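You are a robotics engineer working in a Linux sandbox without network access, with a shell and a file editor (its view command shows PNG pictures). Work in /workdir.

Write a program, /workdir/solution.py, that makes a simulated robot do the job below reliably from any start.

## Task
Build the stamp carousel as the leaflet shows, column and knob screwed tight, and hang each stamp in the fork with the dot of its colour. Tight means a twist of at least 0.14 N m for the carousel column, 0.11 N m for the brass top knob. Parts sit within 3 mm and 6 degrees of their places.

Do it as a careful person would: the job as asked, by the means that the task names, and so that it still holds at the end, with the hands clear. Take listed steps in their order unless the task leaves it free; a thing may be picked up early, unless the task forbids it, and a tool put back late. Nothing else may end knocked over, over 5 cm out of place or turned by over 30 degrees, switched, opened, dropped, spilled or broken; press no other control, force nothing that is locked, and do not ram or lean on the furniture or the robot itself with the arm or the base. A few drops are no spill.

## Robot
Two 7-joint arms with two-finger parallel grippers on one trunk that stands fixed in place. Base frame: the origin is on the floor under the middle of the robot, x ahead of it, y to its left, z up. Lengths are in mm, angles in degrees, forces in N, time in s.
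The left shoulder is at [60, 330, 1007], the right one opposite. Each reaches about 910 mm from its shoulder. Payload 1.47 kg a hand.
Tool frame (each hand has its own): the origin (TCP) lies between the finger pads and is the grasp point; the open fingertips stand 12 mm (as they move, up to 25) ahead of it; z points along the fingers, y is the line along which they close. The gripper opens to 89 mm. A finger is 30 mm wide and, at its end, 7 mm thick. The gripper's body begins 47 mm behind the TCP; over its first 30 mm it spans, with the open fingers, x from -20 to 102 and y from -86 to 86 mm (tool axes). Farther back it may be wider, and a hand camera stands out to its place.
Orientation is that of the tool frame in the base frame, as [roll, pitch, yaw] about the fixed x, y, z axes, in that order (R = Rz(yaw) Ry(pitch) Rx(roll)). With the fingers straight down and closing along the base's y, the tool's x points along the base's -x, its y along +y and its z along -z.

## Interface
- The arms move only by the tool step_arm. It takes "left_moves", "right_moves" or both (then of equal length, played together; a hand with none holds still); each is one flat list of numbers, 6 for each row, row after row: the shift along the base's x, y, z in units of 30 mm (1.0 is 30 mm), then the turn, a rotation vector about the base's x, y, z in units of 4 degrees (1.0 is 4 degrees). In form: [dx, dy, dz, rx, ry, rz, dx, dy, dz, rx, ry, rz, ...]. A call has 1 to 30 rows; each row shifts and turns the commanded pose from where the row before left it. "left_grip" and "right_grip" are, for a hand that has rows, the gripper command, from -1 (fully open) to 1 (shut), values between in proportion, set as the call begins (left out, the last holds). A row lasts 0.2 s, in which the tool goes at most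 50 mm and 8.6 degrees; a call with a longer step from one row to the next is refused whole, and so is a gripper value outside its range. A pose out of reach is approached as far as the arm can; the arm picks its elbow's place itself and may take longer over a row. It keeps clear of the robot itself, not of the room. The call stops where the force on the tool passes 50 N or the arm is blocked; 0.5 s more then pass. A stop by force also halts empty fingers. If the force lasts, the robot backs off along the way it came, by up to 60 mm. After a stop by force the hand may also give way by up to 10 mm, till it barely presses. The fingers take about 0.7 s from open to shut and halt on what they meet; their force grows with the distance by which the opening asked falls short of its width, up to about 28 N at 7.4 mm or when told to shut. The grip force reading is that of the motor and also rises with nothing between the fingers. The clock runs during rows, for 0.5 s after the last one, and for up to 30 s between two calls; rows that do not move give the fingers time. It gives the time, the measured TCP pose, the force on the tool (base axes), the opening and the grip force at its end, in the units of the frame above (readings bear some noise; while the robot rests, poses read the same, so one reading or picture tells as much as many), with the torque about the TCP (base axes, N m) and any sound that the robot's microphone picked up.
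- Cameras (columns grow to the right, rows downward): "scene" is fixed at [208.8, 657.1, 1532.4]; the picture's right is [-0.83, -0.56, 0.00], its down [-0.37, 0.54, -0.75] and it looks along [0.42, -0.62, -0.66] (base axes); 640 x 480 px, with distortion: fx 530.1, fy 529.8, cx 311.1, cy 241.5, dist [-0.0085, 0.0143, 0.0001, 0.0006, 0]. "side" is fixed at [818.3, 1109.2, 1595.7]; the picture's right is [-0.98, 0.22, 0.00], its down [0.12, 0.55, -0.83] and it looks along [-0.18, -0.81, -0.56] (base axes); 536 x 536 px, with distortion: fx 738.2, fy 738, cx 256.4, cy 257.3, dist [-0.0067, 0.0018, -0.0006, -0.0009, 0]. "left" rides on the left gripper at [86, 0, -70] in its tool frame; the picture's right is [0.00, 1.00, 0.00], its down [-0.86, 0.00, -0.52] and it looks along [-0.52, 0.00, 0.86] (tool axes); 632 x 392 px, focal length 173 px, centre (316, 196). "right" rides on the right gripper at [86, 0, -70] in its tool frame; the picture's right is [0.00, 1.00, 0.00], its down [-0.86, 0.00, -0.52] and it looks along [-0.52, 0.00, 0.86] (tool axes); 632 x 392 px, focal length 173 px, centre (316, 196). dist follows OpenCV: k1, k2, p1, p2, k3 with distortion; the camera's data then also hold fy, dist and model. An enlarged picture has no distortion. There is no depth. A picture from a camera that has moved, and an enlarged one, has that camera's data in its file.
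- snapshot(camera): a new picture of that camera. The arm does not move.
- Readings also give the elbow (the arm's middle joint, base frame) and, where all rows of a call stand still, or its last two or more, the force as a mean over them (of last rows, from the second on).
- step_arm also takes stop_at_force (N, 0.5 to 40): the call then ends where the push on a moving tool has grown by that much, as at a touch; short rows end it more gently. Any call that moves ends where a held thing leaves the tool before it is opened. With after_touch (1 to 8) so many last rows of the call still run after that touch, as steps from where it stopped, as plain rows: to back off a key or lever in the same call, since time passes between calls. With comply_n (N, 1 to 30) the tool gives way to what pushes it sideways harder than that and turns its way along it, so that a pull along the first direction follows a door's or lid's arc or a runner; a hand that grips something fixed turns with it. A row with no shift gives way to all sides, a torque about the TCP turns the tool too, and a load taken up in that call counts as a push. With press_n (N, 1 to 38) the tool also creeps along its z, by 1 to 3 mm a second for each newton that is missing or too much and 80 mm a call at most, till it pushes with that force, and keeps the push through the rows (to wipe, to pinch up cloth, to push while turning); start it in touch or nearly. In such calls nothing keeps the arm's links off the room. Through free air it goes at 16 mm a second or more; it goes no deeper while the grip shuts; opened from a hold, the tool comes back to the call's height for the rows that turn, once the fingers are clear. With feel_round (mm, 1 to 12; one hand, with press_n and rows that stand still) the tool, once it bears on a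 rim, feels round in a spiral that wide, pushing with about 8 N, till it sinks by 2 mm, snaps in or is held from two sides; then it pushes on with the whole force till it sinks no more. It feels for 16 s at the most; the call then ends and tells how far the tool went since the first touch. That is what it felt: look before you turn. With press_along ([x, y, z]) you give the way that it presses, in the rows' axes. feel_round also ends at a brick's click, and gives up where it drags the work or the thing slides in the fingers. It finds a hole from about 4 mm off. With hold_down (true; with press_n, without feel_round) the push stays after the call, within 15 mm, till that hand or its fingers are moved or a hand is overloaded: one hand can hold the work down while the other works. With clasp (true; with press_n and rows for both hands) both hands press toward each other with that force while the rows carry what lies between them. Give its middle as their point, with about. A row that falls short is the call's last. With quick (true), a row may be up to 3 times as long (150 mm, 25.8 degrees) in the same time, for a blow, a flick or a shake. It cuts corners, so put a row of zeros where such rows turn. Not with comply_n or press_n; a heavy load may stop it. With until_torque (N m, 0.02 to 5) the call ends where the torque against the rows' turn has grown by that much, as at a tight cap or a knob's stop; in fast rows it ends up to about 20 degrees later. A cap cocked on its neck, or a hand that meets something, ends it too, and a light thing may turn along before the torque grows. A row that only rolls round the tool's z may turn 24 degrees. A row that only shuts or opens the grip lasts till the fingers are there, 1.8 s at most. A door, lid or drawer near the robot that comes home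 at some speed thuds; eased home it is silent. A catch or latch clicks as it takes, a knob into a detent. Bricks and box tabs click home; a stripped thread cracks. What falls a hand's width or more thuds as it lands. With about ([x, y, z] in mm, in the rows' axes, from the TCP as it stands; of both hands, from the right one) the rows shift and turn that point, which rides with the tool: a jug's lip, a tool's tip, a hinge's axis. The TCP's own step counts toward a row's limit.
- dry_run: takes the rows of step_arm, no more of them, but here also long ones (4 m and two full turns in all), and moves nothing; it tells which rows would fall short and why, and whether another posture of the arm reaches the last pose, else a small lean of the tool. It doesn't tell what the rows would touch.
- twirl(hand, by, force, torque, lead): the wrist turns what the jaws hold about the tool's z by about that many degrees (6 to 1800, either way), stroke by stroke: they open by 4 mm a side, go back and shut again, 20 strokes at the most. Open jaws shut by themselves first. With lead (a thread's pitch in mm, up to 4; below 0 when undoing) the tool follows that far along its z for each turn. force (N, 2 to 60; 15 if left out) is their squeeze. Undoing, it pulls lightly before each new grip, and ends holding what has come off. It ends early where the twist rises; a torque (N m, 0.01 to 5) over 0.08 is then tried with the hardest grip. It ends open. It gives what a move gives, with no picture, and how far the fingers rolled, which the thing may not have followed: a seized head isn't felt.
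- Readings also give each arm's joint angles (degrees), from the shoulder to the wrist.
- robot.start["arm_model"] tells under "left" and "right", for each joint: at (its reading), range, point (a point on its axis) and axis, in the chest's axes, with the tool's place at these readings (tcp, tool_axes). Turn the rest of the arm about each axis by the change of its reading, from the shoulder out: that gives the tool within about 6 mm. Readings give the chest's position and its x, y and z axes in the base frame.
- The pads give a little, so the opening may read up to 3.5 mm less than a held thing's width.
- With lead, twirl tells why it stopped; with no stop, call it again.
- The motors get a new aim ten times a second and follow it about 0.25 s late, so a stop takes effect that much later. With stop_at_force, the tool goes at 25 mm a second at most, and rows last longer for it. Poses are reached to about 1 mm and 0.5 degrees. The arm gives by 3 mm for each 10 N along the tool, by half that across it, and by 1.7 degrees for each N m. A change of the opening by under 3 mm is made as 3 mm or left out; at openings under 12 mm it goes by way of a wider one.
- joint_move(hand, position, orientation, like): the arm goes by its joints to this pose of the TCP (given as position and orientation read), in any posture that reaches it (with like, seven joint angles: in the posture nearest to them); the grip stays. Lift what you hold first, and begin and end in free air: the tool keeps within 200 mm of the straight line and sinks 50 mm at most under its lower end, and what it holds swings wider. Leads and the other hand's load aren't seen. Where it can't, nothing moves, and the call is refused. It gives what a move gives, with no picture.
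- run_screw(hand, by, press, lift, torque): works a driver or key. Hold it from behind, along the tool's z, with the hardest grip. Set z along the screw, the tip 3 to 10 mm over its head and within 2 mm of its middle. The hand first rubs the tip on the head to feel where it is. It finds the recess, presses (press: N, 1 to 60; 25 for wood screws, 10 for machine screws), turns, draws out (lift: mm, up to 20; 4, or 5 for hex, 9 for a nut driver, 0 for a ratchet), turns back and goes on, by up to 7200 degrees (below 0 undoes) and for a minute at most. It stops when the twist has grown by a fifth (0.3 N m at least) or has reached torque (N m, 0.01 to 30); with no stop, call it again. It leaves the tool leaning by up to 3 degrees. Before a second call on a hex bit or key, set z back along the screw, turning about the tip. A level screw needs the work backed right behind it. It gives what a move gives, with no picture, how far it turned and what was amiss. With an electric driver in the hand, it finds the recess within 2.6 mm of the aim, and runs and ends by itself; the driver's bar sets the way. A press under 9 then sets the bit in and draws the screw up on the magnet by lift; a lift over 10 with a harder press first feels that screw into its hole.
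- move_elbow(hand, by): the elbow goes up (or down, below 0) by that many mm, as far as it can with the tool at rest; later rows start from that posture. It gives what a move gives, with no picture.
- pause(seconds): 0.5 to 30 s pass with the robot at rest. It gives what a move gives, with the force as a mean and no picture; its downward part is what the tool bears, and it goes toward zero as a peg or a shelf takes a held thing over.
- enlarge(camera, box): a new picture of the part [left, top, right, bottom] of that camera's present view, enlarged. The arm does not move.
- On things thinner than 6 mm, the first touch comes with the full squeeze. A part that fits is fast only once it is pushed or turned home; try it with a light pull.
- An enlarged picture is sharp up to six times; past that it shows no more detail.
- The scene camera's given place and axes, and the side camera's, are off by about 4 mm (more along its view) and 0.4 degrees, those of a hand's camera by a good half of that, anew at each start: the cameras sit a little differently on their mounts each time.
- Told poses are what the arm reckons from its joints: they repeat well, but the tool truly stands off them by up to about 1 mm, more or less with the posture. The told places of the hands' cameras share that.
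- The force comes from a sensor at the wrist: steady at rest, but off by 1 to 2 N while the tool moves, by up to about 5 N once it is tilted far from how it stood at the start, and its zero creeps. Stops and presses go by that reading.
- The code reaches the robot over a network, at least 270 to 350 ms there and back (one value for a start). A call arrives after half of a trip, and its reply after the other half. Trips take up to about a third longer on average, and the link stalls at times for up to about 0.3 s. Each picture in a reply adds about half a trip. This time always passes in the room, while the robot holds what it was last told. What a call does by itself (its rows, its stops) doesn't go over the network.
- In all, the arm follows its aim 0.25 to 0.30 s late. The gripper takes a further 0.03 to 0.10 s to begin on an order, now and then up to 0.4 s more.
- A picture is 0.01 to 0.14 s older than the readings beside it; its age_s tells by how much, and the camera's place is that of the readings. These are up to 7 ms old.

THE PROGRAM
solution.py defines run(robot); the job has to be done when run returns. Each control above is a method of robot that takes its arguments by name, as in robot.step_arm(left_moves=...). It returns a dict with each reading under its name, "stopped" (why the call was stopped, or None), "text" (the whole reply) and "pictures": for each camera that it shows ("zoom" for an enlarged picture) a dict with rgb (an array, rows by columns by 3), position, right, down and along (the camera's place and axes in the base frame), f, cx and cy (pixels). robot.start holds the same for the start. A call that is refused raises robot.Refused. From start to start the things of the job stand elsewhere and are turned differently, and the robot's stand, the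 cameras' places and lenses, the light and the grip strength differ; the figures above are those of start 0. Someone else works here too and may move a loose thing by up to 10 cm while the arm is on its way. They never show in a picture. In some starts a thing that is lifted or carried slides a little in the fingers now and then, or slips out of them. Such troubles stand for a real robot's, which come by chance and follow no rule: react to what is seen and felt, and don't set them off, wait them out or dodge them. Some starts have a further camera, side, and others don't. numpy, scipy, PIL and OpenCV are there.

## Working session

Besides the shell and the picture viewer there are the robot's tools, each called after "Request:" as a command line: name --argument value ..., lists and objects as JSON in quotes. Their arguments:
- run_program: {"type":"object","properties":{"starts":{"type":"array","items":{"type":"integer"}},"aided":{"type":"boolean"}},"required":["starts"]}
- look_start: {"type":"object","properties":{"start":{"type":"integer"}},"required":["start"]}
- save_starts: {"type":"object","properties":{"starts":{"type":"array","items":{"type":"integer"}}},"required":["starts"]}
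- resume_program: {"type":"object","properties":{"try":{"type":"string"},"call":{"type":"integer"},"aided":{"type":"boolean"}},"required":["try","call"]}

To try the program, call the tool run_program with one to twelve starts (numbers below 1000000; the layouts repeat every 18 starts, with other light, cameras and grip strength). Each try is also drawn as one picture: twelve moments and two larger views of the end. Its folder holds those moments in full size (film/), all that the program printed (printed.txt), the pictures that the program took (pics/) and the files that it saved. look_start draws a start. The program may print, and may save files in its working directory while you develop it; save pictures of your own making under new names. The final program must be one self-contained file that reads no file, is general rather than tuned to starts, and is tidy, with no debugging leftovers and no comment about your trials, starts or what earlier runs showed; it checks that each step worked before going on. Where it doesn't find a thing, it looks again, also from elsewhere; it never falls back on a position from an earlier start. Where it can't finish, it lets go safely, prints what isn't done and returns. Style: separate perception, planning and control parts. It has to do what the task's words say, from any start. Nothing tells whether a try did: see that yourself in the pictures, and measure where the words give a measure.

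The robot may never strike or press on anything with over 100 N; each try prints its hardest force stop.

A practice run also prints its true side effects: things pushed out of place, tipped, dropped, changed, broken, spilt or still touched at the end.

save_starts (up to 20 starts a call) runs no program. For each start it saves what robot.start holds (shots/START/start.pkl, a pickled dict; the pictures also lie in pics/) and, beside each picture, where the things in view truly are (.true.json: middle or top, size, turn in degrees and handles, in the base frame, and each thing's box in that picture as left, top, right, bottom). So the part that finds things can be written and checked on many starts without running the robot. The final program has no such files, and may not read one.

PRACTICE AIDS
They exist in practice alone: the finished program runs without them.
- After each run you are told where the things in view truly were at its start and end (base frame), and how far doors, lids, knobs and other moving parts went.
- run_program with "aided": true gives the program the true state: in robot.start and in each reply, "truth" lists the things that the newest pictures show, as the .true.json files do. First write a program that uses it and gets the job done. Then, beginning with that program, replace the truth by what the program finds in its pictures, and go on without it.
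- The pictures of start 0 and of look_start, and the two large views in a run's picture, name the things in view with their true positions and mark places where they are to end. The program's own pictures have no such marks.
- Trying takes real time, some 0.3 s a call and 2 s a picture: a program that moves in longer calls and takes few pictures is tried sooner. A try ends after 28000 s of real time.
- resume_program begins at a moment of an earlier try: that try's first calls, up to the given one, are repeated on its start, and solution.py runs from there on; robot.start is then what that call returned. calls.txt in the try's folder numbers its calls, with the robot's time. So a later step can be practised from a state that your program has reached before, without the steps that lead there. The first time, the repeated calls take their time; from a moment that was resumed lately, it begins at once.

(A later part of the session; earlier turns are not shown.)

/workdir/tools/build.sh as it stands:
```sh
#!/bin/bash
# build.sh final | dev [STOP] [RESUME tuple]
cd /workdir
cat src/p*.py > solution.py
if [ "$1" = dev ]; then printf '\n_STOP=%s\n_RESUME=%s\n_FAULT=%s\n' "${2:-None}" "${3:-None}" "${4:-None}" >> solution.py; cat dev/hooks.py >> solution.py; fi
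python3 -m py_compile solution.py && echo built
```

```bash
cd /workdir && cat dev/hooks.py; ls runs/027_start115/st | tail -30; ls runs/027_start125/st | tail; sed -n 165,175p runs/027_start115/calls.txt; sed -n 168,175p runs/027_start125/calls.txt
```

```text
# ======== DEV HOOKS ========
import pickle, time, os, traceback
np.set_printoptions(precision=2,suppress=True,linewidth=220)
_LOG=open('log.txt','w'); _S=dict(job=None,truth={},n=0,fit=0,t=0,depth=0)
def log(*a):
    print('%4d %6.1f'%(_S['n'],_S['t']),' '*_S['depth'],*a,file=_LOG); _LOG.flush()
_TN={'leaflet':'stamp carousel leaflet','foot':'iron carousel foot','wheel':'carousel wheel','column':'carousel column','knob':'brass top knob'}
def _err(part,pose):
    t=_S['truth'].get(_TN.get(part.name,part.name.replace('stamp','office stamp')))
    if not t or pose is None: return ''
    c=carry(pose,(0,0,part.height/2)); m=60 if part.name=='wheel' else 360
    y=((yaw_of(pose)-t['yaw']-(30 if m==60 else 0)+m/2)%m-m/2) if len(part.yaws)>1 else 0
    return 'ERR %s yaw %.1f tilt %s'%(c-t['centre'],y,t['tilt'])
def _short(a):
    if isinstance(a,Part): return a.name
    if isinstance(a,Transfer): return 'T(%s to %s lean %d %s)'%(a.hand,wrap(tool_pose(a.target@inverse(a.grasp))*[0,0,0,1,1])[3:].round(),lean_of(a.target),a.target[:3,3].round())+str(a.is_final)
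    if isinstance(a,np.ndarray): return str(a[:3,3].round(1))+' %.1f/%.1f'%(yaw_of(a),lean_of(a)) if a.shape==(4,4) else (str(a.round(1)) if a.size<7 else '')
    if isinstance(a,(list,dict,set,Picture)): return ''
    if isinstance(a,tuple): return '('+','.join(_short(x) for x in a)+')'
    if isinstance(a,float): return '%.2f'%a
    return str(a)
def _trace(cls,name,post=None):
    f=getattr(cls,name)
    def g(self,*a,**k):
        log('>',name,*map(_short,a)); _S['depth']+=1
        try: r=f(self,*a,**k)
        finally: _S['depth']-=1
        x=post(self,a,r) if post else ''
        if r is not None and not isinstance(r,(Picture,list)) or x: log('<',name,_short(r),x)
        return r
    setattr(cls,name,g)
for _n in 'sweep_out turn_wheel put_home look_at_side get_ready take_stock survey find look_round read_label pick grip set_down fetch thread_on mount fasten tighten put_wheel hang slide_in retake release feel_top put_back bring_round make_room leave_wheel let_go park'.split()+list(globals().get('_MORE',[])):
    if hasattr(Job,_n): _trace(Job,_n)
_trace(Job,'calibrate',lambda s,a,r:'cam %s %s foot %s'%(s.arm.camera.error[:3,3],Rotation.from_matrix(s.arm.camera.error[:3,:3]).as_rotvec(degrees=True),_err(s.scene.foot,s.scene.foot.pose)))
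_trace(Job,'review',lambda s,a,r:str([p.name[:3] for p in s.unhung if p.mounted or p.is_lost])+' '+_err(s.scene.wheel,s.scene.wheel.pose))
_trace(Job,'poke',lambda s,a,r:'')
_trace(Job,'measure_carousel')
_ml=Job.measure_load
def _measure_load(s,*a,**k):
    part,g0=s.arm.load; r=_ml(s,*a,**k); g1=s.arm.load[1]; G=(0,0,part.grip_height)
    log('load',part.name,'d',carry(g1,G)-carry(g0,G),'rot',Rotation.from_matrix(g1[:3,:3]@g0[:3,:3].T).as_rotvec(degrees=True),'end',g1[:3,3]-g0[:3,3],'w',s.arm.opening,_err(part,s.arm.tool@g1)); return r
Job.measure_load=_measure_load
_fu=find_resting
def find_resting(scene,part,pictures,area,stance):
    s,p=_fu(scene,part,pictures,area,stance); log('seen',part.name,'%.2f'%s,_short(p) if p is not None else '',_err(part,p)); return s,p
_fn=find_near
def find_near(scene,part,pictures,pose,*a):
    s,p=_fn(scene,part,pictures,pose,*a); log('near',part.name,'%.2f'%s,'d',p[:3,3]-pose[:3,3],_err(part,p)); return s,p
_ff=find_in_fingers
def find_in_fingers(scene,picture):
    s,g=_ff(scene,picture); log('infingers %.2f'%s,'before',_err(picture.load[0],picture.tool@picture.load[1])); return s,g
_fh=find_hanging
def find_hanging(scene,stamp,picture,span=90):
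    p=_fh(scene,stamp,picture); log('hanging',stamp.name,'sharp %.1f'%Look(scene,stamp,[picture]).square_up(stamp.pose,span,4.0)[0],'lab %.2f'%label_evidence(scene,stamp,[picture],p),'misturn %.1f'%wrap(yaw_of(p)-yaw_of(scene.seat(stamp))),_err(stamp,p)); return p
_pl=plan_low_route
def plan_low_route(scene,hand,start,goal,opening,load):
    t=time.process_time(); r=_pl(scene,hand,start,goal,opening,load); b=carry(tool_frame(r)@load[1],load[0].corners)[...,2].min(1)-TABLE
    log('route %.1fs'%(time.process_time()-t),' '.join('(%d,%d,%d)'%(*r[k,:2],b[k]) for k in np.linspace(0,len(r)-1,8).astype(int))); return r
_mt=Job.gone_things
def _moved(s,but):
    r=_mt(s,but)
    if r: log('MOVED?',[p.name for p in r])
    return r
Job.gone_things=_moved
_call=Arm.call
def _c(s,control,**k):
    r=_call(s,control,**k); _S['n']+=1; _S['t']=r.get('time',_S['t'])
    for t in r.get('truth') or []: _S['truth'][t['name']]=t
    if control not in('enlarge','snapshot'):
        o={a:b for a,b in k.items() if 'moves' not in a and a!='hand'}; n=len(k.get(s.hand+'_moves',[]))//6
        log('.',s.hand[0],control[:5],n,o or '',np.r_[s.tool[:3,3],wrap(tool_pose(s.tool)[3:])].round(1),'F',s.reading('force'),'tw %.3f'%s.twist(),'w',s.opening,'el',s.reading('elbow')[2],'J',s.reading('joint angles')[[0,2,4,5,6]].round(),'J2 %d ey %d aside %d'%(s.reading('joint angles')[1],s.reading('elbow')[1],np.cross(Posture(s.hand,s.q[None]).level[0],s.reading('elbow')-SHOULDERS[s.hand])[2]),r['text'][:150] if control=='move_elbow' and _S['n']<30 else '',
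            *[(a,r[a]) for a in r if a in('fingers rolled',) or 'sound' in a or 'heard' in a],'STOP '+r['stopped'].replace('the force on the tool changed by as much as was asked','touch')[:110].split('; the commanded')[0] if r.get('stopped') else '')
    return r
Arm.call=_c
_pi=Picture.__init__
def _pinit(s,camera,data,*a,**k):
    _pi(s,camera,data,*a,**k); s.rgb=data['rgb']; s.n=_S['n']; s.raw=data
Picture.__init__=_pinit
_fit=Look.fit
def _f(s,pose,*a,**k):
    r=_fit(s,pose,*a,**k); os.makedirs('fit',exist_ok=True); _S['fit']+=1
    if len(s.pictures)<3:
      for pic,cover in s:
        im=(255*(pic.rgb[:,:,::-1]/255.)**(1/1.4)).astype(np.uint8).copy()
        for P,c in((pose,(0,0,255)),(r,(0,255,0))):
            pts=carry(P,outline(pic,s.part.marks,P,2.0)[0])
            if len(pts):
              for p in pic.project(pts[pic.shows(cover,pts)]): cv2.circle(im,(int(p[0]*16),int(p[1]*16)),12,c,-1,cv2.LINE_AA,4)
        cv2.imwrite('fit/%04d_%s.jpg'%(pic.n,s.part.name.split()[0]),im)
    return r
Look.fit=_f
def _dump(job,name):
    st=dict(scene=job.scene,cams={h:a.camera for h,a in job.arms.items()},loads={h:a.load for h,a in job.arms.items()},hand=job.arm and job.arm.hand)
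    def plain(o):
        if isinstance(o,Part): return o.name
    d=dict(poses={p.name:(p.pose,p.mounted,p.label,p.is_lost) for p in job.scene.parts},scene={k:v for k,v in job.scene.__dict__.items() if k in('forks','table_rim','dot_misfits','loading_side')},
           cams={h:a.camera.__dict__ for h,a in job.arms.items()},loads={h:a.load and (a.load[0].name,a.load[1]) for h,a in job.arms.items()},hand=st['hand'],truth=_S['truth'])
    os.makedirs('st',exist_ok=True); pickle.dump(d,open('st/%s.pkl'%name,'wb'))
def _restore(job,f):
    d=pickle.load(open(f,'rb')); by={p.name:p for p in job.scene.parts}
    for n,(a,b,c,e) in d['poses'].items(): by[n].pose,by[n].mounted,by[n].label,by[n].is_lost=a,b,c,e
    job.uncalibrated=[]; job.unhung=[p for p in job.scene.stamps if not p.mounted]
    job.scene.__dict__.update(d['scene'])
    if 'table_rim' not in d['scene']:
        e=pickle.load(open(f[:-6]+'02.pkl','rb')); job.scene.table_rim=ConvexHull(np.concatenate([carry(a,by[n].solids[0].corners) for n,(a,*_) in e['poses'].items() if a is not None])[:,:2]).equations
    for h,a in job.arms.items():
        a.camera.__dict__.update(d['cams'][h]); a.load=d['loads'][h] and (by[d['loads'][h][0]],d['loads'][h][1]); a.grip_width=a.opening
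    job.arm=d['hand'] and job.arms[d['hand']]
_ap=Arm.picture
def _pic(s,*a,**k):
    r=_ap(s,*a,**k); _dump(_S['job'],'p%04d'%_S['n']); pickle.dump(dict(data=dict(r.raw,rgb=cv2.imencode('.png',r.rgb)[1]),opening=r.opening,hand=s.hand),open('st/i%04d.pkl'%_S['n'],'wb')); return r
Arm.picture=_pic
_att=Job.attempt
def _attempt(s,step,*a,**k):
    _S['step']=_S.get('step',-1)+1
    if _RESUME and _S['step']<_RESUME[1]: return True
    if _STOP is not None and _S['step']>=_STOP: return False
    _dump(s,'step%02d'%_S['step']); log('=== STEP',_S['step'],'call',_S['n'])
    return _att(s,step,*a,**k)
Job.attempt=_attempt
_print=print
def print(*a,**k):
    if 'file' not in k: log('PRINT',*a)
    _print(*a,**k)
_ji=Job.__init__
def _jinit(s,robot):
    _ji(s,robot); _S['job']=s
    if _RESUME: _restore(s,'/workdir/runs/%s/st/step%02d.pkl'%_RESUME[:2]); _S['n']=_RESUME[2]; s.scene.loading_side=s.scene.loading_side or (plan_loading_side(s.scene) if s.scene.wheel.mounted else None); log('loading',s.scene.loading_side)
Job.__init__=_jinit
_run=run
def run(robot):
    for t in robot.start.get('truth') or []: _S['truth'][t['name']]=t
    t0=time.process_time()
    try: _run(robot)
    except Exception:
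        log(traceback.format_exc()); _print(traceback.format_exc()[-400:])
    if robot.start.get('truth'):
        for c in ('scene','left','right'):
            for t in robot.snapshot(camera=c).get('truth') or []: _S['truth'][t['name']]=t
        T=_S['truth']; C=lambda n:np.array(T[n]['centre']); F=C(_TN['foot']); o=[]
        for n,z in (('column',893.5),('wheel',940.5),('knob',965.5)):
            d=C(_TN[n])-F
            if np.hypot(*d[:2])>1.6 or abs(C(_TN[n])[2]-z)>1.6 or T[_TN[n]]['tilt']>2: o.append('%s %s'%(n,d))
        for c in COLOURS:
            t=T[c+' office stamp']; d=C(c+' office stamp')-F; a=np.degrees(np.arctan2(d[1],d[0])); e=(np.hypot(*d[:2])-56.6,t['centre'][2]-916,float(wrap(t['yaw']-a-90)),t['tilt'])
            log('FINAL',c,np.array(e))
            if abs(e[0])>2 or abs(e[1])>1.1 or abs(e[2])>4 or e[3]>2: o.append('%s %s'%(c,np.array(e).round(1)))
        _print('CHECK',*(o or ['ok']))
    _print('end t=%.0f calls=%d cpu=%.0f'%(_S['t'],_S['n'],time.process_time()-t0))

# ---- fault injection: open the fingers once, where the load first is so near the foot's axis ----
if _FAULT:
    _play=Arm.play
    def _p(s,poses,*a,**k):
        F=_S.setdefault('faults',None)
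        if F is None:
            rng=np.random.default_rng(int(abs(s.robot.start['left_position'][0]*10+s.robot.start['right_position'][1]*1000)))
            F=_S['faults']={n:float(rng.uniform(*v)) for n,v in _FAULT[int(rng.integers(len(_FAULT)))].items()}; _print('FAULTS',{n:round(v) for n,v in F.items()})
        n=s.load and s.load[0].name.split()[0]
        if n in F and len(poses)>1 and lean_of(s.tool@s.load[1])<30:
            d=np.linalg.norm((tool_frame(poses)@s.load[1])[:,:2,3]-_S['job'].scene.foot.place[:2],axis=1); hit=np.flatnonzero(d<F[n])
            if len(hit) and d[0]>F[n]-3:
                del F[n]; _play(s,poses[:hit[0]+1],*a,**k); log('INJECT',n,'r %.0f'%d[hit[0]],'h %.0f'%((s.tool@s.load[1])[2,3]-TABLE))
                if n=='column' and (s.tool@s.load[1])[2,3]<TABLE+30:
                    q=s.q; ld=s.load; s.load=None; s.set_fingers(s.opening+8); _play(s,[raised(q,8)]); s.set_fingers(0)
                    if s.opening<15: _play(s,[np.r_[q[:2],q[2]+40,q[3:]]]); log('by pin')
                    s.load=ld; s.check_load()
                s.set_fingers(s.opening+14); s.call('pause',seconds=1.0); s.set_fingers(0); s.check_load()
        return _play(s,poses,*a,**k)
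    Arm.play=_p
p0665.pkl
p0666.pkl
p0670.pkl
p0673.pkl
p0676.pkl
p0677.pkl
p0681.pkl
p0683.pkl
p0686.pkl
p0687.pkl
p0691.pkl
p0694.pkl
p0697.pkl
p0698.pkl
p0702.pkl
p0704.pkl
p0707.pkl
p0708.pkl
p0712.pkl
p0714.pkl
p0717.pkl
p0718.pkl
p0722.pkl
p0725.pkl
step00.pkl
step01.pkl
step02.pkl
step03.pkl
step04.pkl
step05.pkl
p0227.pkl
p0229.pkl
p0232.pkl
p0233.pkl
step00.pkl
step01.pkl
step02.pkl
step03.pkl
step04.pkl
step05.pkl
165 468.4 s step_arm
166 471.3 s step_arm
167 471.7 s enlarge
168 476.9 s step_arm
169 477.3 s enlarge
170 487.8 s step_arm
171 489.3 s step_arm
172 490.5 s move_elbow
173 497.4 s step_arm
174 499.1 s step_arm
175 499.5 s snapshot
168 492.2 s step_arm
169 492.6 s enlarge
170 496.6 s step_arm
171 497.0 s enlarge
172 506.3 s step_arm
173 508.1 s joint_move
174 509.3 s move_elbow
175 514.2 s step_arm
```

```bash
cd /workdir && cat src/p5_job.py
```

```text
# ======================================================================================
# The job
# ======================================================================================

SURVEY = {"right": [(470, -60, 1120, 0, 35), (450, -330, 1120, 0, 35)],
          "left": [(450, 330, 1120, 0, 35), (470, 60, 1120, 0, 35)]}
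SECOND_SURVEY = {"right": [(560, -230, 1120, 0, 35), (370, -130, 1120, 0, 35), (400, -470, 1120, 0, 35)],
                 "left": [(400, 470, 1120, 0, 35), (370, 130, 1120, 0, 35), (560, 230, 1120, 0, 35)]}
SURVEY_BOX = (96, 0, 536, 273)
# For calibrating: the hand's turn and tilt, the distance, and where in the picture the foot shall lie.
FOOT_VIEWS = ((0, 30, 270, (-14, 20)), (0, 30, 370, (-26, -20)), (-110, 0, 270, None), (-60, 0, 235, None),
              (0, 0, 270, (0, 0)), (60, 0, 235, (0, 0)), (110, 0, 270, None))
FORK_SPARE, FORK_PLAY = 3.0, 1.2   # how far from its seat the fork's end is felt for, and how far the end is from it
# The thread's lead, how high over its seat the part stands when put on, and the twist that counts as tight.
THREADS = {"column": (1.25, 5.5, 0.14), "knob": (1.0, 6.0, 0.11)}


def extent(part, pose, margin=0.0):
    """Points that span a part at this pose, for framing a picture."""
    corners = carry(pose, np.concatenate([solid.corners for solid in part.marks]))
    return np.concatenate([corners + margin * heading(angle) for angle in (0, 90, 180, 270)])


class Job:
    def __init__(self, robot):
        readings = dict(robot.start)
        self.arms = {hand: Arm(robot, hand, readings) for hand in SHOULDERS}
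        self.arm = None
        self.scene = Scene()
        self.uncalibrated = list(SHOULDERS)
        self.chance = np.random.default_rng(0)
        self.unhung = list(self.scene.stamps)
        self.unchecked = set()  # the stamps not seen from the side since a hand was last at the wheel
        self.is_troubled = False
        self.failures = 0       # in the step at hand; plans are varied the more, the more there were

    # ---- getting about ----

    def travel(self, goal):
        arm = self.arm
        arm.lift_elbow()
        plan, stride = (plan_low_route, 18.0) if arm.load else (plan_route, 36.0)
        arm.follow(plan(self.scene, arm.hand, arm.q, np.asarray(goal, float), arm.opening, arm.load), stride)

    def park(self):
        arm = self.arm
        if arm:
            try:
                self.travel(PARKED[arm.hand])
            except Trouble:
                if not arm.is_tangled or arm.q[2] < 1080:
                    raise
            arm.untangle(PARKED[arm.hand])
            self.arm = None

    def use(self, hand):
        """One arm works at a time; the other waits at its side."""
        if self.arm is not self.arms[hand] or self.arm.is_tangled:
            self.park()
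            self.arm = self.arms[hand]
        return self.arm

    def nearest_arm(self, part):
        """The arm at work if it is near enough to look at the part, else the one that is nearer."""
        spans = {hand: max(np.linalg.norm(part.place - SHOULDERS[hand]), 700) for hand in SHOULDERS}
        return self.use(min(self.this_arm_first(spans), key=spans.get))

    def this_arm_first(self, hands):
        return sorted(hands, key=lambda hand: self.arms[hand] is not self.arm)

    # ---- finding and measuring ----

    def survey(self, poses):
        pictures = []
        for hand in self.this_arm_first(poses):
            arm = self.use(hand)
            for q in poses[hand]:
                self.travel(q)
                pictures.append(arm.picture(box=SURVEY_BOX))
            if hand in self.uncalibrated:
                learn_table_tint(pictures[-len(poses[hand]):])
        return pictures

    def get_ready(self):
        """Find the leaflet and the foot, and on the foot how each hand's camera sits on its mount."""
        scene = self.scene
        for hand in self.this_arm_first(SHOULDERS):
            self.use(hand).rise(1130 - self.arm.q[2])
        pictures = self.survey(SECOND_SURVEY if self.failures % 2 else SURVEY)
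        scene.leaflet.pose = scene.foot.pose = None
        scene.leaflet.pose = find_leaflet(scene, pictures)
        scene.foot.pose = find_foot_roughly(scene, pictures)
        if scene.leaflet.pose is None or scene.foot.pose is None:
            raise Trouble("the leaflet or the foot was not found")
        for hand in self.this_arm_first(self.uncalibrated):
            self.calibrate(hand)

    def calibrate(self, hand):
        arm, scene, pictures = self.use(hand), self.scene, []
        for turn, tilt, distance, sight in FOOT_VIEWS:
            wish = (0, 0, 0, bearing(hand, scene.foot.place) + turn, tilt)
            self.travel(plan_viewpoint(scene, hand, arm.view, scene.foot, wish, distance, (tilt,), sight))
            pictures.append(arm.picture(extent(scene.foot, scene.foot.pose, 14)))
        if not calibrate_camera(scene, pictures):
            raise Trouble("the %s camera's views of the foot don't agree" % hand)
        self.uncalibrated.remove(hand)

    def take_stock(self):
        """Find all the parts, before any hand goes low."""
        scene, pictures = self.scene, []
        for poses in (SURVEY, SECOND_SURVEY):
            missing = [part for part in scene.parts if part.pose is None]
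            pictures += self.survey(poses) if missing else []
            for part in missing:
                self.look_for(part, pictures, WORK_AREA)
        if scene.column.pose is None:
            self.find(scene.column)
        scene.note_table()

    def look_for(self, part, pictures, area, stances=(UPRIGHT,), least=None):
        """Look for a part in an area of the table, and note what is seen of it."""
        found = [find_resting(self.scene, part, pictures, area, stance) for stance in stances]
        score, pose = max(found, key=lambda option: option[0] + 0.08 * (option is found[0]))
        if score < (least or part.least_clarity):
            return False
        self.note(part, pose, pictures)
        return True

    def note(self, part, pose, pictures):
        """Take over a new pose, keeping track of the label's side and the forks' colours."""
        scene, before = self.scene, part.pose
        if part in scene.stamps and lean_of(pose) > 30:
            part.label = 0.0
        elif part in scene.stamps:
            if before is not None and abs(wrap(yaw_of(pose) - yaw_of(before))) > 90:
                pose = pose @ frame(yaw=180)
            if before is None or part.is_lost or part.mismatch(pose) > 16:
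                part.label = 0.0
            part.label += label_evidence(scene, part, pictures, pose)
            if part.label < 0:
                pose, part.label = pose @ frame(yaw=180), -part.label
        if part is scene.wheel:
            pose = read_dots(scene, pictures, pose)
        if before is not None and (part.mounted or part is scene.foot):
            for other in scene.placed():
                if other in scene.stamps and other.mounted:
                    other.pose = pose @ inverse(before) @ other.pose
                elif other is not part and (other.mounted or other is scene.foot):
                    other.pose = frame(pose[:3, 3] - before[:3, 3]) @ other.pose
        part.pose, part.is_lost = pose, False

    def look_at(self, part, distance, margin, wish, sides=()):
        """A picture of a part from over it or from one of these sides, with the hand turned about as wished."""
        arm, tilts = self.arm, (0, 15, 30, 45) if sides else (0, 15, 30)
        self.travel(plan_viewpoint(self.scene, arm.hand, arm.view, part, wish, distance, tilts, sides=sides))
        return arm.picture(extent(part, part.pose, margin))

    def look_twice(self, part, distance, margin, slope=None):
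        """Two pictures of a part with the hand turned either way: from over it, or at a slope from two sides."""
        arm, pictures = self.nearest_arm(part), []
        arm.open(89)
        toward = bearing(arm.hand, part.place) + self.chance.uniform(-12, 12)
        for way in (-1, 1) if arm.q[3] < toward else (1, -1):
            sides = [slant(toward + 115 * way, slope)] if slope else ()
            pictures.append(self.look_at(part, distance, margin, (0, 0, 0, toward + 40 * way, 15), sides))
        return pictures

    def look_at_side(self, stamp, faces):
        """A picture of one of these long faces of a stamp's block: -1 for that with the label, 1 for the other."""
        arm, swing = self.nearest_arm(stamp), self.chance.uniform(-20, 20)
        sides = [slant(yaw_of(stamp.pose) + 90 * face + swing, 48) for face in faces]
        wish = (0, 0, 0, bearing(arm.hand, stamp.place), 20)
        return self.look_at(stamp, 190 if stamp.mounted else 240, 20, wish, sides)

    def look_round(self, part, radius):
        """Look for a part, standing or fallen, within a radius of where it is believed to be."""
        part.is_lost = True
        pictures = self.look_twice(part, 200 + radius, radius + part.height / 2, 66)
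        return self.look_for(part, pictures, around(part.spot, radius), self.scene.stances(part))

    def find(self, part):
        """Look for a part round where it was, then all over the table."""
        pictures = []
        if part.pose is not None and self.look_round(part, 130):
            return
        for poses in (SURVEY, SECOND_SURVEY):
            pictures += self.survey(poses)
            for stances in ([UPRIGHT], self.scene.stances(part)[1:]):
                part.is_lost = True
                if stances and self.look_for(part, pictures, WORK_AREA, stances, 0.35) and self.look_round(part, 30):
                    return
        part.is_lost = True
        raise Trouble("the %s was not found" % part.name)

    def read_label(self, stamp):
        """Look at a stamp's long faces until it is clear which one bears the label."""
        for faces in ((-1, 1), (-1,), (1,)):
            if stamp.label <= 0.6 and not stamp.is_fallen:
                if not self.look_for(stamp, [self.look_at_side(stamp, faces)], around(stamp.place, 15)):
                    self.find(stamp)

    def gone_things(self, but):
        """The loose things that are in plain view and not where they were."""
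        scene, picture = self.scene, self.arm.picture()
        return [part for part in scene.placed(without=[scene.leaflet, *but])
                if not part.mounted and not part.is_lost and has_gone(scene, part, picture)]

    def measure_load(self, finder=find_in_fingers, margin=12):
        """See how the part sits in the fingers now."""
        arm = self.arm
        part, grasp = arm.load
        score, grasp = finder(self.scene, arm.picture(extent(part, arm.tool @ grasp, margin)))
        if score > 0.25:
            arm.load = (part, grasp)

    def measure_carousel(self, wish):
        """Measure the topmost piece of the carousel from close by; the rest goes along with it."""
        scene = self.scene
        base = scene.wheel if scene.wheel.mounted else scene.column if scene.column.mounted else scene.foot
        distance = {scene.foot: 190, scene.column: 210, scene.wheel: 150}[base]
        pictures = [self.look_at(base, distance, 12, wish + (0, 0, 0, turn, 0)) for turn in (40, -40)]
        self.note_carousel(base, pictures)

    def note_carousel(self, base, pictures):
        yaws = range(-28, 29, 4) if base is self.scene.wheel else (0,)
        score, pose = find_near(self.scene, base, pictures, base.pose, 7, yaws)
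        if score < base.least_clarity:
            self.scene.foot.is_lost = True
            raise Trouble("the %s is not where it was" % base.name)
        self.note(base, pose, pictures)

    def feel_top(self, part):
        """How high over its seat the column, the wheel or the knob is felt to be; None if it isn't there."""
        scene, believed = self.scene, part.pose
        highest = RIMS[part.name][0][0] if part.is_lost else 0.0
        part.pose = scene.seat(part) @ frame(highest * UP)
        try:
            hand, q = plan_upright(scene, part, self.arm.hand if self.arm else None)
            arm, q[2] = self.use(hand), scene.seat(part)[2, 3] + part.height + FINGERTIP
            self.travel(within_reach(hand, [raised(q, highest + 14)])[0])
            arm.open(15 if part is scene.wheel else 0)
            arm.move(raised(q, highest + 10))
            is_there = arm.feel(raised(q, -9), 2.5)
            height = arm.q[2] - q[2] if is_there else None
            arm.rise(20)
        finally:
            part.pose = believed
        return height

    def review(self, latest):
        """Look at the carousel from above and note the stamps that don't hang as they should. The latest
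        is seen from the side too, and on a full wheel all are, since they may have crept round or been brushed."""
        scene = self.scene
        pictures = self.look_twice(scene.wheel, 190, 45)
        self.note_carousel(scene.wheel, pictures)
        for stamp in scene.stamps:
            if stamp.mounted or stamp.is_lost:
                seat = scene.seat(stamp)
                if stamp.mounted:
                    seat = frame(seat[:3, 3], yaw_of(stamp.pose))
                below = frame(on_table(seat[:3, 3])) if stamp.mounted else stamp.pose
                stamp.mounted, stamp.is_lost = True, True
                score, pose = find_near(scene, stamp, pictures, seat, 19)
                stamp.mounted, stamp.is_lost = score > 0.35, score <= 0.35
                stamp.pose = frame(pose[:3, 3], yaw_of(seat)) if stamp.mounted else below
        due = {latest} | (self.unchecked if all(stamp.mounted for stamp in scene.stamps) else set())
        for stamp in sorted(due, key=lambda stamp: (scene.forks[stamp.paint] - scene.forks[latest.paint]) % 360):
            if stamp.mounted and scene.off_seat(stamp) < 6:
                picture = self.look_at_side(stamp, (-1 if scene.misturn(stamp) < 90 else 1,))
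                stamp.pose = find_hanging(scene, stamp, picture)
                self.unchecked.discard(stamp)
        self.unhung = [stamp for stamp in scene.stamps if not scene.hangs_right(stamp)]

    # ---- taking and putting ----

    def grip(self, part, grasp, width):
        """From over the part, go down and shut the fingers on it where it is this wide."""
        arm, opening = self.arm, self.arm.opening
        goal, middle = holding_pose(part, part.pose, grasp), inverse(grasp)[:3, 3]
        arm.move(raised(goal, hover_for(part) - 20))
        is_touched = arm.feel(goal, 4.0, 4.0)
        if is_touched and arm.q[2] > goal[2] + 5:
            mishap = "the hand met something on the way to the " + part.name
            self.scene.blocked.append(goal)
        else:
            arm.play([raised(arm.q, 1.5) if is_touched else goal])
            grasp = inverse(arm.tool) @ part.pose
            arm.set_fingers(0)
            mishap = abs(arm.opening - width) > 3.5 and "the grip on the %s failed" % part.name
        if mishap:
            arm.open(opening)
            arm.move(raised(goal, hover_for(part)))
< truncated lines 295-358 >
... away from that thing."""
        scene, checked, measured_by = self.scene, set(), None
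        for _ in range(9):
            for lost in (scene.foot, part):
                if lost.pose is None or lost.is_lost:
                    self.find(lost)
            if part in scene.stamps and not keep_off:
                self.read_label(part)
            try:
                plan = self.plan_carry(part, turn_costs, keep_off)
            except Crowded:
                if keep_off or not (self.make_room(part) or self.sweep_out(part)):
                    part.is_lost = True
                    raise
                continue
            if plan.is_final and measured_by != plan.hand:
                turn, measured_by = inverse(scene.seat(part)) @ plan.target, self.use(plan.hand).hand
                self.measure_carousel(holding_pose(part, plan.target, plan.grasp))
                plan.target = scene.seat(part) @ turn
            if self.pick(part, plan, checked):
                if plan.is_final:
                    return plan.target
                self.set_down(plan.target)
                if keep_off and np.linalg.norm(part.spot - keep_off.spot) > 120 + part.radius:
                    return None
            else:
                self.failures += 0.5
        raise Trouble("the %s could not be taken" % part.name)

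    def make_room(self, part):
        """Move away the nearest loose thing that may be in the hand's way. Returns whether there was one."""
        scene = self.scene
        near = [other for other in scene.placed(without=[part, scene.leaflet, scene.foot])
                if not other.mounted and np.linalg.norm(other.spot - part.spot) < 110 + other.radius]
        if near:
            self.fetch(min(near, key=lambda other: np.linalg.norm(other.spot - part.spot)), keep_off=part)
        return bool(near)

    def sweep_out(self, part):
        """Push a low part into the open with the shut fingertips. Returns whether it is low enough for that."""
        if not part.is_fallen and part is not self.scene.knob:
            return False
        part.is_lost = True
        hand, q, shift = plan_sweep(self.scene, part, self.doubt)
        arm = self.use(hand)
        arm.open(0)
        self.travel(raised(q, SWEEP_HOVER))
        if not arm.feel(q, 3.0, 3.0):
            arm.feel(shifted(q, shift), 5.0, 3.0)
            part.pose = frame(arm.q[:3] - q[:3]) @ part.pose
            arm.move(shifted(arm.q, -SWEEP_GAP * unit(shift)))
        arm.rise(SWEEP_HOVER, 10.0)
        return True

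    def retake(self, part):
        """Take a part that sits askew or too high on the carousel, and lift it a little."""
        hand, grasp = plan_retake(self.scene, part, self.doubt)
        arm = self.use(hand)
        arm.open(opening_for(part))
        self.travel(within_reach(hand, [raised(holding_pose(part, part.pose, grasp), hover_for(part))])[0])
        self.grip(part, grasp, part.width)
        arm.feel(raised(arm.q, 5), 6.0, 2.5)

    # ---- the leaflet's steps ----

    def poke(self, aim, start, depth):
        """From a height over the aim, lower the held part to a lesser one. Returns where the hand got."""
        arm = self.arm
        arm.play(arm.line(np.r_[arm.q[:2], aim[2] + start, arm.q[3:]], 4.0)[1:])
        arm.play([raised(aim, start)])
        arm.feel(raised(aim, depth), 3.0, 1.0 if start - depth < 10 else 1.4)
        return arm.tool[:3, 3]

    def thread_on(self, part, seat, rest):
        """Put the held part on its peg, where it comes to rest so high over its seat. Where it catches
        on a rim, it is lifted and tried at the likeliest other spot."""
        arm, rims = self.arm, RIMS[part.name]
        top, last = rims[0][0], rims[-1][0]
        self.travel(within_reach(arm.hand, [raised(holding_pose(part, seat, arm.load[1]), top + 24)])[0])
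        self.measure_load()
        goal, free_force = holding_pose(part, seat, arm.load[1]), arm.reading("force")
        # A touch well off the middle tells how high the peg's top really is.
        beside = shifted(goal, (rims[0][1] + 2.5) * heading(goal[3] + 90))
        felt = self.poke(beside, top + 10, top - 6)[2] - top
        if abs(felt - goal[2]) > 4.5:
            raise Trouble("the %s's peg was not felt where it should be" % part.name)
        goal[2], search = felt, PegSearch([gap for _, gap in rims])
        for _ in range(20):
            offset = self.poke(shifted(goal, search.best_offset()), top + 2.5, last - 3.5) - goal[:3]
            if offset[2] < last - 1.5:
                arm.sink(goal[2] + rest, free_force)
                if arm.q[2] - goal[2] < rest + min(5.0, (last - rest) / 2):
                    return
            if offset[2] > top + 1:
                goal[2] += offset[2] - top
            search.note_catch(offset, int(np.argmin([abs(offset[2] - height) for height, _ in rims])))
        raise Trouble("the %s would not go on" % part.name)

    def mount(self, part, rest, turn_costs=0 * SPINS):
        """Put a part on the carousel and let go; the peg's place as it was felt is taken over."""
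        scene = self.scene
        is_lost_at_seat = part.is_lost and part.pose is not None and np.linalg.norm(part.spot - scene.foot.spot) < 15
        height = self.feel_top(part) if is_lost_at_seat else None
        if height is None:
            seat = self.fetch(part, turn_costs)
        else:
            seat = scene.seat(part) @ frame(yaw=yaw_of(part.pose))
            part.pose, part.is_lost = frame(height * UP) @ seat, False
            self.retake(part)
        self.thread_on(part, seat, rest)
        held = self.arm.tool @ self.arm.load[1]
        self.note(scene.foot, frame(on_table(held[:3, 3])), [])
        part.pose, part.mounted = scene.seat(part) @ frame(rest * UP, yaw_of(held)), True
        self.arm.open(opening_for(part))

    def fasten(self, part):
        """Put on the column or the knob, screw it tight, and see that it has gone right down."""
        scene = self.scene
        lead, rest, tight = THREADS[part.name]
        if not part.mounted:
            self.mount(part, rest)
        hand, q = plan_upright(scene, part, self.arm.hand if self.arm else None)
        arm = self.use(hand)
        arm.open(opening_for(part))
        if np.linalg.norm(arm.q[:3] - q[:3]) > 12:
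            self.travel(raised(q, hover_for(part)))
        arm.move(np.r_[q[:3], arm.q[3], 0])
        for _ in range(int(rest / lead / 2) + 3):
            if arm.twirl(by=720, force=25, torque=tight + 0.06, lead=lead)["stopped"]:
                break
        part.pose = scene.seat(part)
        twist = self.tighten(part, tight + 0.06)
        arm.open(opening_for(part))
        arm.rise(hover_for(part) - 10)
        if twist < tight + 0.015:
            raise Trouble("the %s took a twist of only %.2f N m" % (part.name, twist))
        height = self.feel_top(part)
        if height is None or height > 2.7:
            raise Trouble("the %s is not felt to be right down" % part.name)

    def tighten(self, part, aim):
        """Turn on with the hardest grip until the wrist feels the twist aimed at. Returns the most felt."""
        arm = self.arm
        arm.open(part.width + 10)
        q = plan_upright(self.scene, part, arm.hand)[1] + (0, 0, 0, 20, 0)
        arm.follow(np.array([arm.q, q]))
        slack, most = arm.twist(), 0.0
        arm.set_fingers(0)
        if abs(arm.opening - part.width) > 3.5:
            part.mounted, part.is_lost = False, True
            return 0.0
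        for _ in range(16):
            arm.play([arm.q - (0, 0, 0, 2.5, 0)])
            most = max(most, abs(arm.twist() - slack))
            if most >= aim:
                break
        return most

    def put_wheel(self):
        """Move away what the wheel would overhang or crowd, and put it on the column."""
        scene = self.scene
        scene.loading_side = plan_loading_side(scene)
        for part in [scene.knob, *scene.stamps]:
            if part.pose is not None and np.linalg.norm(part.spot - scene.foot.spot) < 132:
                self.fetch(part, keep_off=scene.foot)
        if not scene.wheel.mounted:
            self.mount(scene.wheel, 0.0, np.abs((SPINS - scene.loading_side + 30) % 60 - 30) / 6)
        self.arm.rise(hover_for(scene.wheel) - 10)

    def over_seat(self, stamp, height, outward):
        """The hand's pose with the held stamp so high over its seat, and so far out along its fork."""
        seat = self.scene.seat(stamp)
        return shifted(holding_pose(stamp, seat, self.arm.load[1]), height * UP - outward * seat[:3, 1])

    def slide_in(self, stamp):
        """Carry the stamp to the mouth of its fork, and along the fork to near its end."""
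        self.fetch(stamp, np.where(SPINS == 0, 0, np.inf))
        arm = self.arm
        self.travel(self.over_seat(stamp, ENTRY_LIFT, ENTRY_RING - FORK_RING))
        self.measure_load()
        arm.move(self.over_seat(stamp, ENTRY_LIFT, ENTRY_RING - FORK_RING))
        if arm.feel(self.over_seat(stamp, ENTRY_LIFT, FORK_SPARE), 2.5, 2.5):
            raise Trouble("the %s met something on its way into the fork" % stamp.name)

    def turn_wheel(self, stamp, waiting):
        """With the held stamp as a crank, turn the wheel so that a waiting one's fork faces the loading side."""
        arm, scene, start = self.arm, self.scene, self.arm.q
        turn = plan_wheel_turn(scene, arm.hand, start, stamp, waiting) if waiting else 0.0
        if turn:
            arm.play(swung(scene, start, turn)[1:], stop_at_force=4.0)
            self.note(scene.wheel, scene.wheel.pose @ frame(yaw=arm.q[3] - start[3]), [])

    def put_home(self, stamp):
        """Feel for the end of the fork, lower the stamp until the wheel bears its head, and let go."""
        arm, outward, self.unchecked = self.arm, -FORK_SPARE, set(self.scene.stamps)
        arm.follow(np.array([arm.q, unwound(arm.hand, self.over_seat(stamp, 6, FORK_SPARE))]), 4.0)
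        if arm.feel(self.over_seat(stamp, 6, outward), 1.7, 0.6):
            outward = (self.over_seat(stamp, 6, 0) - arm.q)[:3] @ self.scene.seat(stamp)[:3, 1] + FORK_PLAY
            arm.play([self.over_seat(stamp, 6, outward)])
        if not arm.feel(self.over_seat(stamp, -6, outward), 2.0):
            raise Trouble("the wheel was not felt under the %s's head" % stamp.name)
        self.release()
        stamp.mounted = True

    def bring_round(self, stamp):
        """If no hand reaches the stamp's fork, turn the wheel by a stamp that hangs in reach."""
        scene = self.scene
        for _ in range(3):
            cranks = [other for other in scene.stamps if other.mounted and other is not stamp]
            if not cranks or is_fork_in_reach(scene, stamp):
                return
            crank = min(cranks, key=scene.off_loading_side)
            self.retake(crank)
            self.turn_wheel(crank, [stamp])
            self.put_home(crank)
            self.review(crank)

    def hang(self, stamp):
        """Hang a stamp in its fork, or put it right there."""
        if stamp.mounted or stamp.is_lost:
            self.review(stamp)
        if stamp not in self.unhung:
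            return
        self.bring_round(stamp)
        if stamp.mounted and self.scene.misturn(stamp) >= FORK_TURN:
            self.retake(stamp)
            self.put_back()
            stamp.label = 0.0
        if stamp.mounted:
            self.retake(stamp)
        else:
            self.slide_in(stamp)
            self.turn_wheel(stamp, [other for other in self.unhung if other is not stamp])
        self.put_home(stamp)
        self.review(stamp)
        if stamp in self.unhung:
            raise Trouble("the %s does not hang right" % stamp.name)

    # ---- the whole ----

    def leave_wheel(self):
        """Draw a held stamp out of its fork, or from under the wheel."""
        arm = self.arm
        offset = (arm.tool @ arm.load[1])[:3, 3] - self.scene.wheel.place
        radius = np.hypot(*offset[:2])
        if radius < ENTRY_RING - 3 and offset[2] < 0:
            arm.feel(raised(arm.q, np.clip(PLATE - STAMP_HANG + ENTRY_LIFT - offset[2], 0.1, 12)), 4.0, 3.0)
            arm.feel(shifted(arm.q, offset * (1, 1, 0) * (ENTRY_RING / radius - 1)), 4.0, 3.0)

    def put_back(self):
        """Get the hand into free air, and put back on the table whatever it holds."""
        arm = self.arm
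        if arm.load and arm.load[0] in self.scene.stamps and self.scene.wheel.mounted:
            self.leave_wheel()
        if arm.q[2] < 1100:
            arm.feel(within_reach(arm.hand, [raised(arm.q, 45)])[0], 6.0, 4.0)
        if arm.load:
            if arm.load[0] is self.scene.column and arm.opening < 15:
                self.measure_load(find_dangling, 70)
            if self.failures > 2:
                self.use(arm.hand)
            self.set_down(plan_rest(self.scene, arm.hand, arm.q, arm.opening, arm.load))

    def attempt(self, step, tries=5):
        """Do a step, trying again after troubles. Returns whether it was done."""
        for self.failures in range(tries):
            try:
                if self.is_troubled and self.arm:
                    self.put_back()
                self.is_troubled = False
                step()
                return True
            except Trouble as trouble:
                self.is_troubled = True
                print("Trouble:", trouble)
        return False

    def build(self):
        """Follow the leaflet. Returns what is left undone."""
        scene = self.scene
        steps = [("find the foot", self.get_ready), ("find the parts", self.take_stock),
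                 ("screw the column on", partial(self.fasten, scene.column)), ("put the wheel on", self.put_wheel),
                 ("screw the knob on", partial(self.fasten, scene.knob))]
        while steps and self.attempt(steps[0][1], tries=7):
            steps.pop(0)
        rounds = dict.fromkeys(scene.stamps, 0)
        while not steps and any(rounds[stamp] < 4 for stamp in self.unhung):
            stamp = min(self.unhung, key=lambda stamp: (rounds[stamp], scene.off_loading_side(stamp)))
            rounds[stamp] += 1
            self.attempt(partial(self.hang, stamp), tries=3)
        return [name for name, _ in steps] + ["hang the " + stamp.name for stamp in self.unhung]

    def let_go(self):
        """The last resort: lower the load where it is until something bears it, and open the fingers."""
        arm = self.arm
        arm.feel(np.r_[arm.q[:2], TABLE + FINGERTIP, arm.q[3:]], 3.0, 3.0)
        self.release()

    def leave(self):
        """Put down what is held and take the hands away."""
        if not self.attempt(self.park) and self.arm.load:
            self.is_troubled = False
            self.attempt(self.let_go, tries=1)
            self.attempt(self.park)


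def run(robot):
    job = Job(robot)
    undone = job.build()
    job.leave()
    print("Not done: " + ", ".join(undone) if undone else "The carousel is built.")
```

```bash
cd /workdir && sed -n 292,360p src/p5_job.py; grep -n "INJECT\|=== STEP\|PRINT" runs/027_start115/log.txt | head -20; grep -n "INJECT\|=== STEP\|PRINT" runs/027_start125/log.txt | head -20; ls runs/027_start115/st/p0169.pkl runs/027_start125/st/p0171.pkl
```

```text
        if mishap:
            arm.open(opening)
            arm.move(raised(goal, hover_for(part)))
            part.is_lost = not part.mounted
            raise Trouble(mishap)
        arm.load, arm.grip_width = (part, frame((0, -carry(grasp, middle)[1], 0)) @ grasp), arm.opening
        part.pose, part.mounted, self.scene.blocked = None, False, []

    def pick(self, part, plan, checked):
        """Take the part. Returns False, with the hand empty, if things stand otherwise than planned."""
        arm, planned = self.use(plan.hand), part.pose
        arm.open(opening_for(part, plan.width))
        self.travel(raised(holding_pose(part, planned, plan.grasp), hover_for(part)))
        moved, picture = self.gone_things(but=[part, *checked]), arm.picture(extent(part, planned, 14))
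        is_hidden = part in checked and share_in_view(self.scene, part, picture) < 0.5
        if not is_hidden and not self.look_for(part, [picture], around(part.spot, 12), [part.stance()]):
            moved.append(part)
        for other in moved:
            checked.add(other)
            self.find(other)
        if moved or part.mismatch(planned) > 6:
            return False
        self.grip(part, plan.grasp, plan.width or part.width)
        arm.rise(CARRY_HEIGHTS[0], 10.0)
        self.measure_load()
        return True

    def release(self):
        """Open the fingers, note where the part stays, and rise clear of it."""
        arm = self.arm
        part, grasp = arm.load
        part.pose = arm.tool @ grasp
        arm.open(min(arm.opening + 22, 89))
        lowest = carry(arm.tool, hand_skin(int(arm.opening)))[:, 2].min()
        arm.rise(carry(part.pose, part.corners)[:, 2].max() - lowest + 18)

    def set_down(self, target):
        """Lower the held part at the target until the table bears it, and let go."""
        arm = self.arm
        part = arm.load[0]
        self.travel(raised(holding_pose(part, target, arm.load[1]), CARRY_HEIGHTS[0]))
        self.measure_load()
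        goal = holding_pose(part, target, arm.load[1])
        arm.move(np.r_[goal[:2], max(arm.q[2], goal[2] + 10), goal[3:]])
        if not arm.feel(raised(goal, 5), 3.0, 3.0) and not arm.feel(raised(goal, -25), 2.5):
            raise Trouble("the table was not felt under the " + part.name)
        is_as_planned = abs(arm.q[2] - goal[2]) < 5 and lean_of(target) < 30
        self.release()
        part.pose = frame(part.spot, yaw_of(part.pose) * (len(part.yaws) > 1))
        part.is_lost = not is_as_planned

    def doubt(self, shape=None):
        """Random costs, so that a plan that has failed is not made again."""
        return self.chance.uniform(0, 3 * self.failures, shape)

    def plan_carry(self, part, turn_costs, keep_off):
        if part.is_fallen:
            return plan_righting(self.scene, part, self.doubt)
        if part.heights[0] > 3:
            keep_off = self.scene.foot
        bias = self.doubt((len(SHOULDERS), len(LEANS), len(SPINS)))
        bias += np.array([self.arms[hand] is not self.arm for hand in SHOULDERS])[:, None, None]
        return plan_transfer(self.scene, part, turn_costs, bias, keep_off)

    def fetch(self, part, turn_costs=None, keep_off=None):
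        """Get the part into a hand that can mount it, by way of the table if need be; returns the pose
        that it is to have. With keep_off, it is only put down again, away from that thing."""
        scene, checked, measured_by = self.scene, set(), None
        for _ in range(9):
1:   0    0.0  === STEP 0 call 0
70:  52  117.8  === STEP 1 call 52
92:  65  145.8  === STEP 2 call 65
147: 103  342.9  === STEP 3 call 103
209: 146  430.2  === STEP 4 call 146
232: 160  458.5     INJECT knob r 74 h 150
236: 163  463.1  PRINT Trouble: the knob slipped out of the fingers
440: 262  731.7  PRINT Trouble: the knob could not be taken
627: 354  983.5  PRINT Trouble: the knob could not be taken
814: 446 1235.8  PRINT Trouble: the knob could not be taken
1002: 539 1488.6  PRINT Trouble: the knob could not be taken
1188: 630 1738.4  PRINT Trouble: the knob could not be taken
1378: 725 1993.2  PRINT Trouble: the knob could not be taken
1379: 725 1993.2  === STEP 5 call 725
1384: 727 2004.2  PRINT Not done: screw the knob on, hang the red stamp, hang the yellow stamp, hang the green stamp, hang the blue stamp, hang the purple stamp, hang the black stamp
1:   0    0.0  === STEP 0 call 0
57:  47  108.1  === STEP 1 call 47
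79:  60  135.5  === STEP 2 call 60
156: 115  373.2  === STEP 3 call 115
207: 149  446.0  === STEP 4 call 149
229: 162  479.0      INJECT knob r 105 h 64
233: 165  483.8  PRINT Trouble: the knob slipped out of the fingers
262: 178  518.6  PRINT Trouble: there is no free way for the left hand
280: 190  550.9  PRINT Trouble: the fingers met something on the way to the knob
306: 201  585.1  PRINT Trouble: there is no free way for the left hand
324: 213  616.4  PRINT Trouble: the fingers met something on the way to the knob
350: 224  649.0  PRINT Trouble: there is no free way for the left hand
368: 236  680.4  PRINT Trouble: the fingers met something on the way to the knob
369: 236  680.4  === STEP 5 call 236
376: 240  693.1  PRINT Not done: screw the knob on, hang the red stamp, hang the yellow stamp, hang the green stamp, hang the blue stamp, hang the purple stamp, hang the black stamp
runs/027_start115/st/p0169.pkl
runs/027_start125/st/p0171.pkl
```

```bash
cd /workdir && cp runs/027_start115/st/step04.pkl runs/027_start115/st/step04_orig.pkl && cp runs/027_start115/st/p0169.pkl runs/027_start115/st/step04.pkl && cp runs/027_start125/st/step04.pkl runs/027_start125/st/step04_orig.pkl && cp runs/027_start125/st/p0171.pkl runs/027_start125/st/step04.pkl && tools/build.sh dev 5 '("027_start115",4,169)' && sed -n 236,262p runs/027_start115/log.txt | cut -c1-200
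```

```text
built
 163  463.1  PRINT Trouble: the knob slipped out of the fingers
 163  463.1  > put_back
 164  466.6   . l step_ 13 {'stop_at_force': 6.0} [ 548.9  100.5 1027.6  -38.3    0.1] F [ 0.4 -0.3 -0.1] tw 0.000 w 0.0 el 1282.1 J [ 33.  -8.   2.  76. -14.] J2 12 ey 276 aside -6  
 164  466.6  > fasten knob
 164  466.6   > mount knob 6.00
 164  466.6    > fetch knob 
 164  466.6     > find knob
 164  466.6      > look_round knob 130
 165  468.4       . l step_ 1 {'left_grip': -1.0} [ 548.9  100.4 1027.5  -38.3    0.1] F [ 0.5 -0.2 -0.2] tw 0.010 w 88.8 el 1282.1 J [ 33.  -8.   2.  76. -14.] J2 12 ey 276 aside -6  
 166  471.3       . l step_ 8  [ 456.5   32.1 1021.9  -63.7   15.1] F [ 0.4 -0.3 -0.1] tw -0.019 w 88.8 el 1304.1 J [ 37.  -3.   8.  54. -34.] J2 -6 ey 321 aside 0  
 168  476.9       . l step_ 12  [ 587.3  208.7 1022.1   -9.1   14.9] F [ 0.6 -0.4  0. ] tw -0.020 w 88.8 el 1299.1 J [ 24. -11.  -2.  53.   5.] J2 1 ey 315 aside 19  
 169  476.9       seen knob 0.85 [549.3  91.7 800. ] -0.0/0.0 ERR [-0.65  0.67  0.3 ] yaw 0.0 tilt 0
 169  476.9       seen knob 0.41 [538.3  81.  814. ] 50.0/90.0 ERR [-3.16  0.17  1.  ] yaw 0.0 tilt 0
 169  476.9       seen knob 0.43 [536.7 104.5 807.4] -39.6/68.2 ERR [-3.81  5.58 -0.63] yaw 0.0 tilt 0
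 169  476.9       seen knob 0.47 [544.3  87.  826.6] -0.0/180.0 ERR [-5.66 -4.03  0.3 ] yaw 0.0 tilt 0
 169  476.9       seen knob 0.11 [506.5  32.8 933. ] -0.0/0.0 ERR [-43.46 -58.24 133.3 ] yaw 0.0 tilt 0
 169  476.9       seen knob 0.19 [523.2  44.8 947. ] -118.3/90.0 ERR [-33.09 -57.93 134.  ] yaw 0.0 tilt 0
 169  476.9       seen knob 0.20 [522.5  46.8 940.4] -84.4/68.2 ERR [-26.34 -56.45 132.37] yaw 0.0 tilt 0
 169  476.9       seen knob 0.11 [518.2  37.  959.6] -0.0/180.0 ERR [-31.84 -54.01 133.3 ] yaw 0.0 tilt 0
 169  476.9      < look_round True 
 169  476.9     > pick knob T(right to [90. 40.] lean 0 [590.  40. 800.])False 
 169  476.9      > park
 170  487.8       . l step_ 17  [ 399.9  500.2 1130.1   25.1    0. ] F [ 0.5 -0.3  0. ] tw 0.010 w 88.8 el 1296.8 J [ 10. -29. -10.  91.   8.] J2 -20 ey 365 aside 21  
 171  489.3      . r step_ 1 {'right_grip': -0.12359550561797761} [ 399.6 -500.3 1130.3  -25.     0.2] F [ 0.2 -1.2  0.2] tw -0.009 w 49.9 el 1299.0 J [  3. -23.  -7.  90.   6.] J2 -19 ey -354 aside -
 172  490.5      . r move_ 0 {'by': 150} [ 399.6 -500.3 1130.3  -25.     0.2] F [ 0.2 -1.2  0.3] tw 0.001 w 49.9 el 1299.0 J [  3. -23.  -7.  90.   6.] J2 -19 ey -354 aside -45  
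 173  497.4      . r step_ 30  [575.8  50.3 881.7 120.   40. ] F [-0.4 -0.8  0.2] tw 0.007 w 49.9 el 1187.9 J [  33.  -14.   51.   76. -118.] J2 42 ey -211 aside 197  
 174  499.1      . r step_ 4  [550.2  89.1 881.9 120.   39.9] F [-0.3 -0.7  0.3] tw 0.005 w 49.9 el 1195.1 J [  37.  -12.   51.   72. -115.] J2 41 ey -201 aside 201  
```

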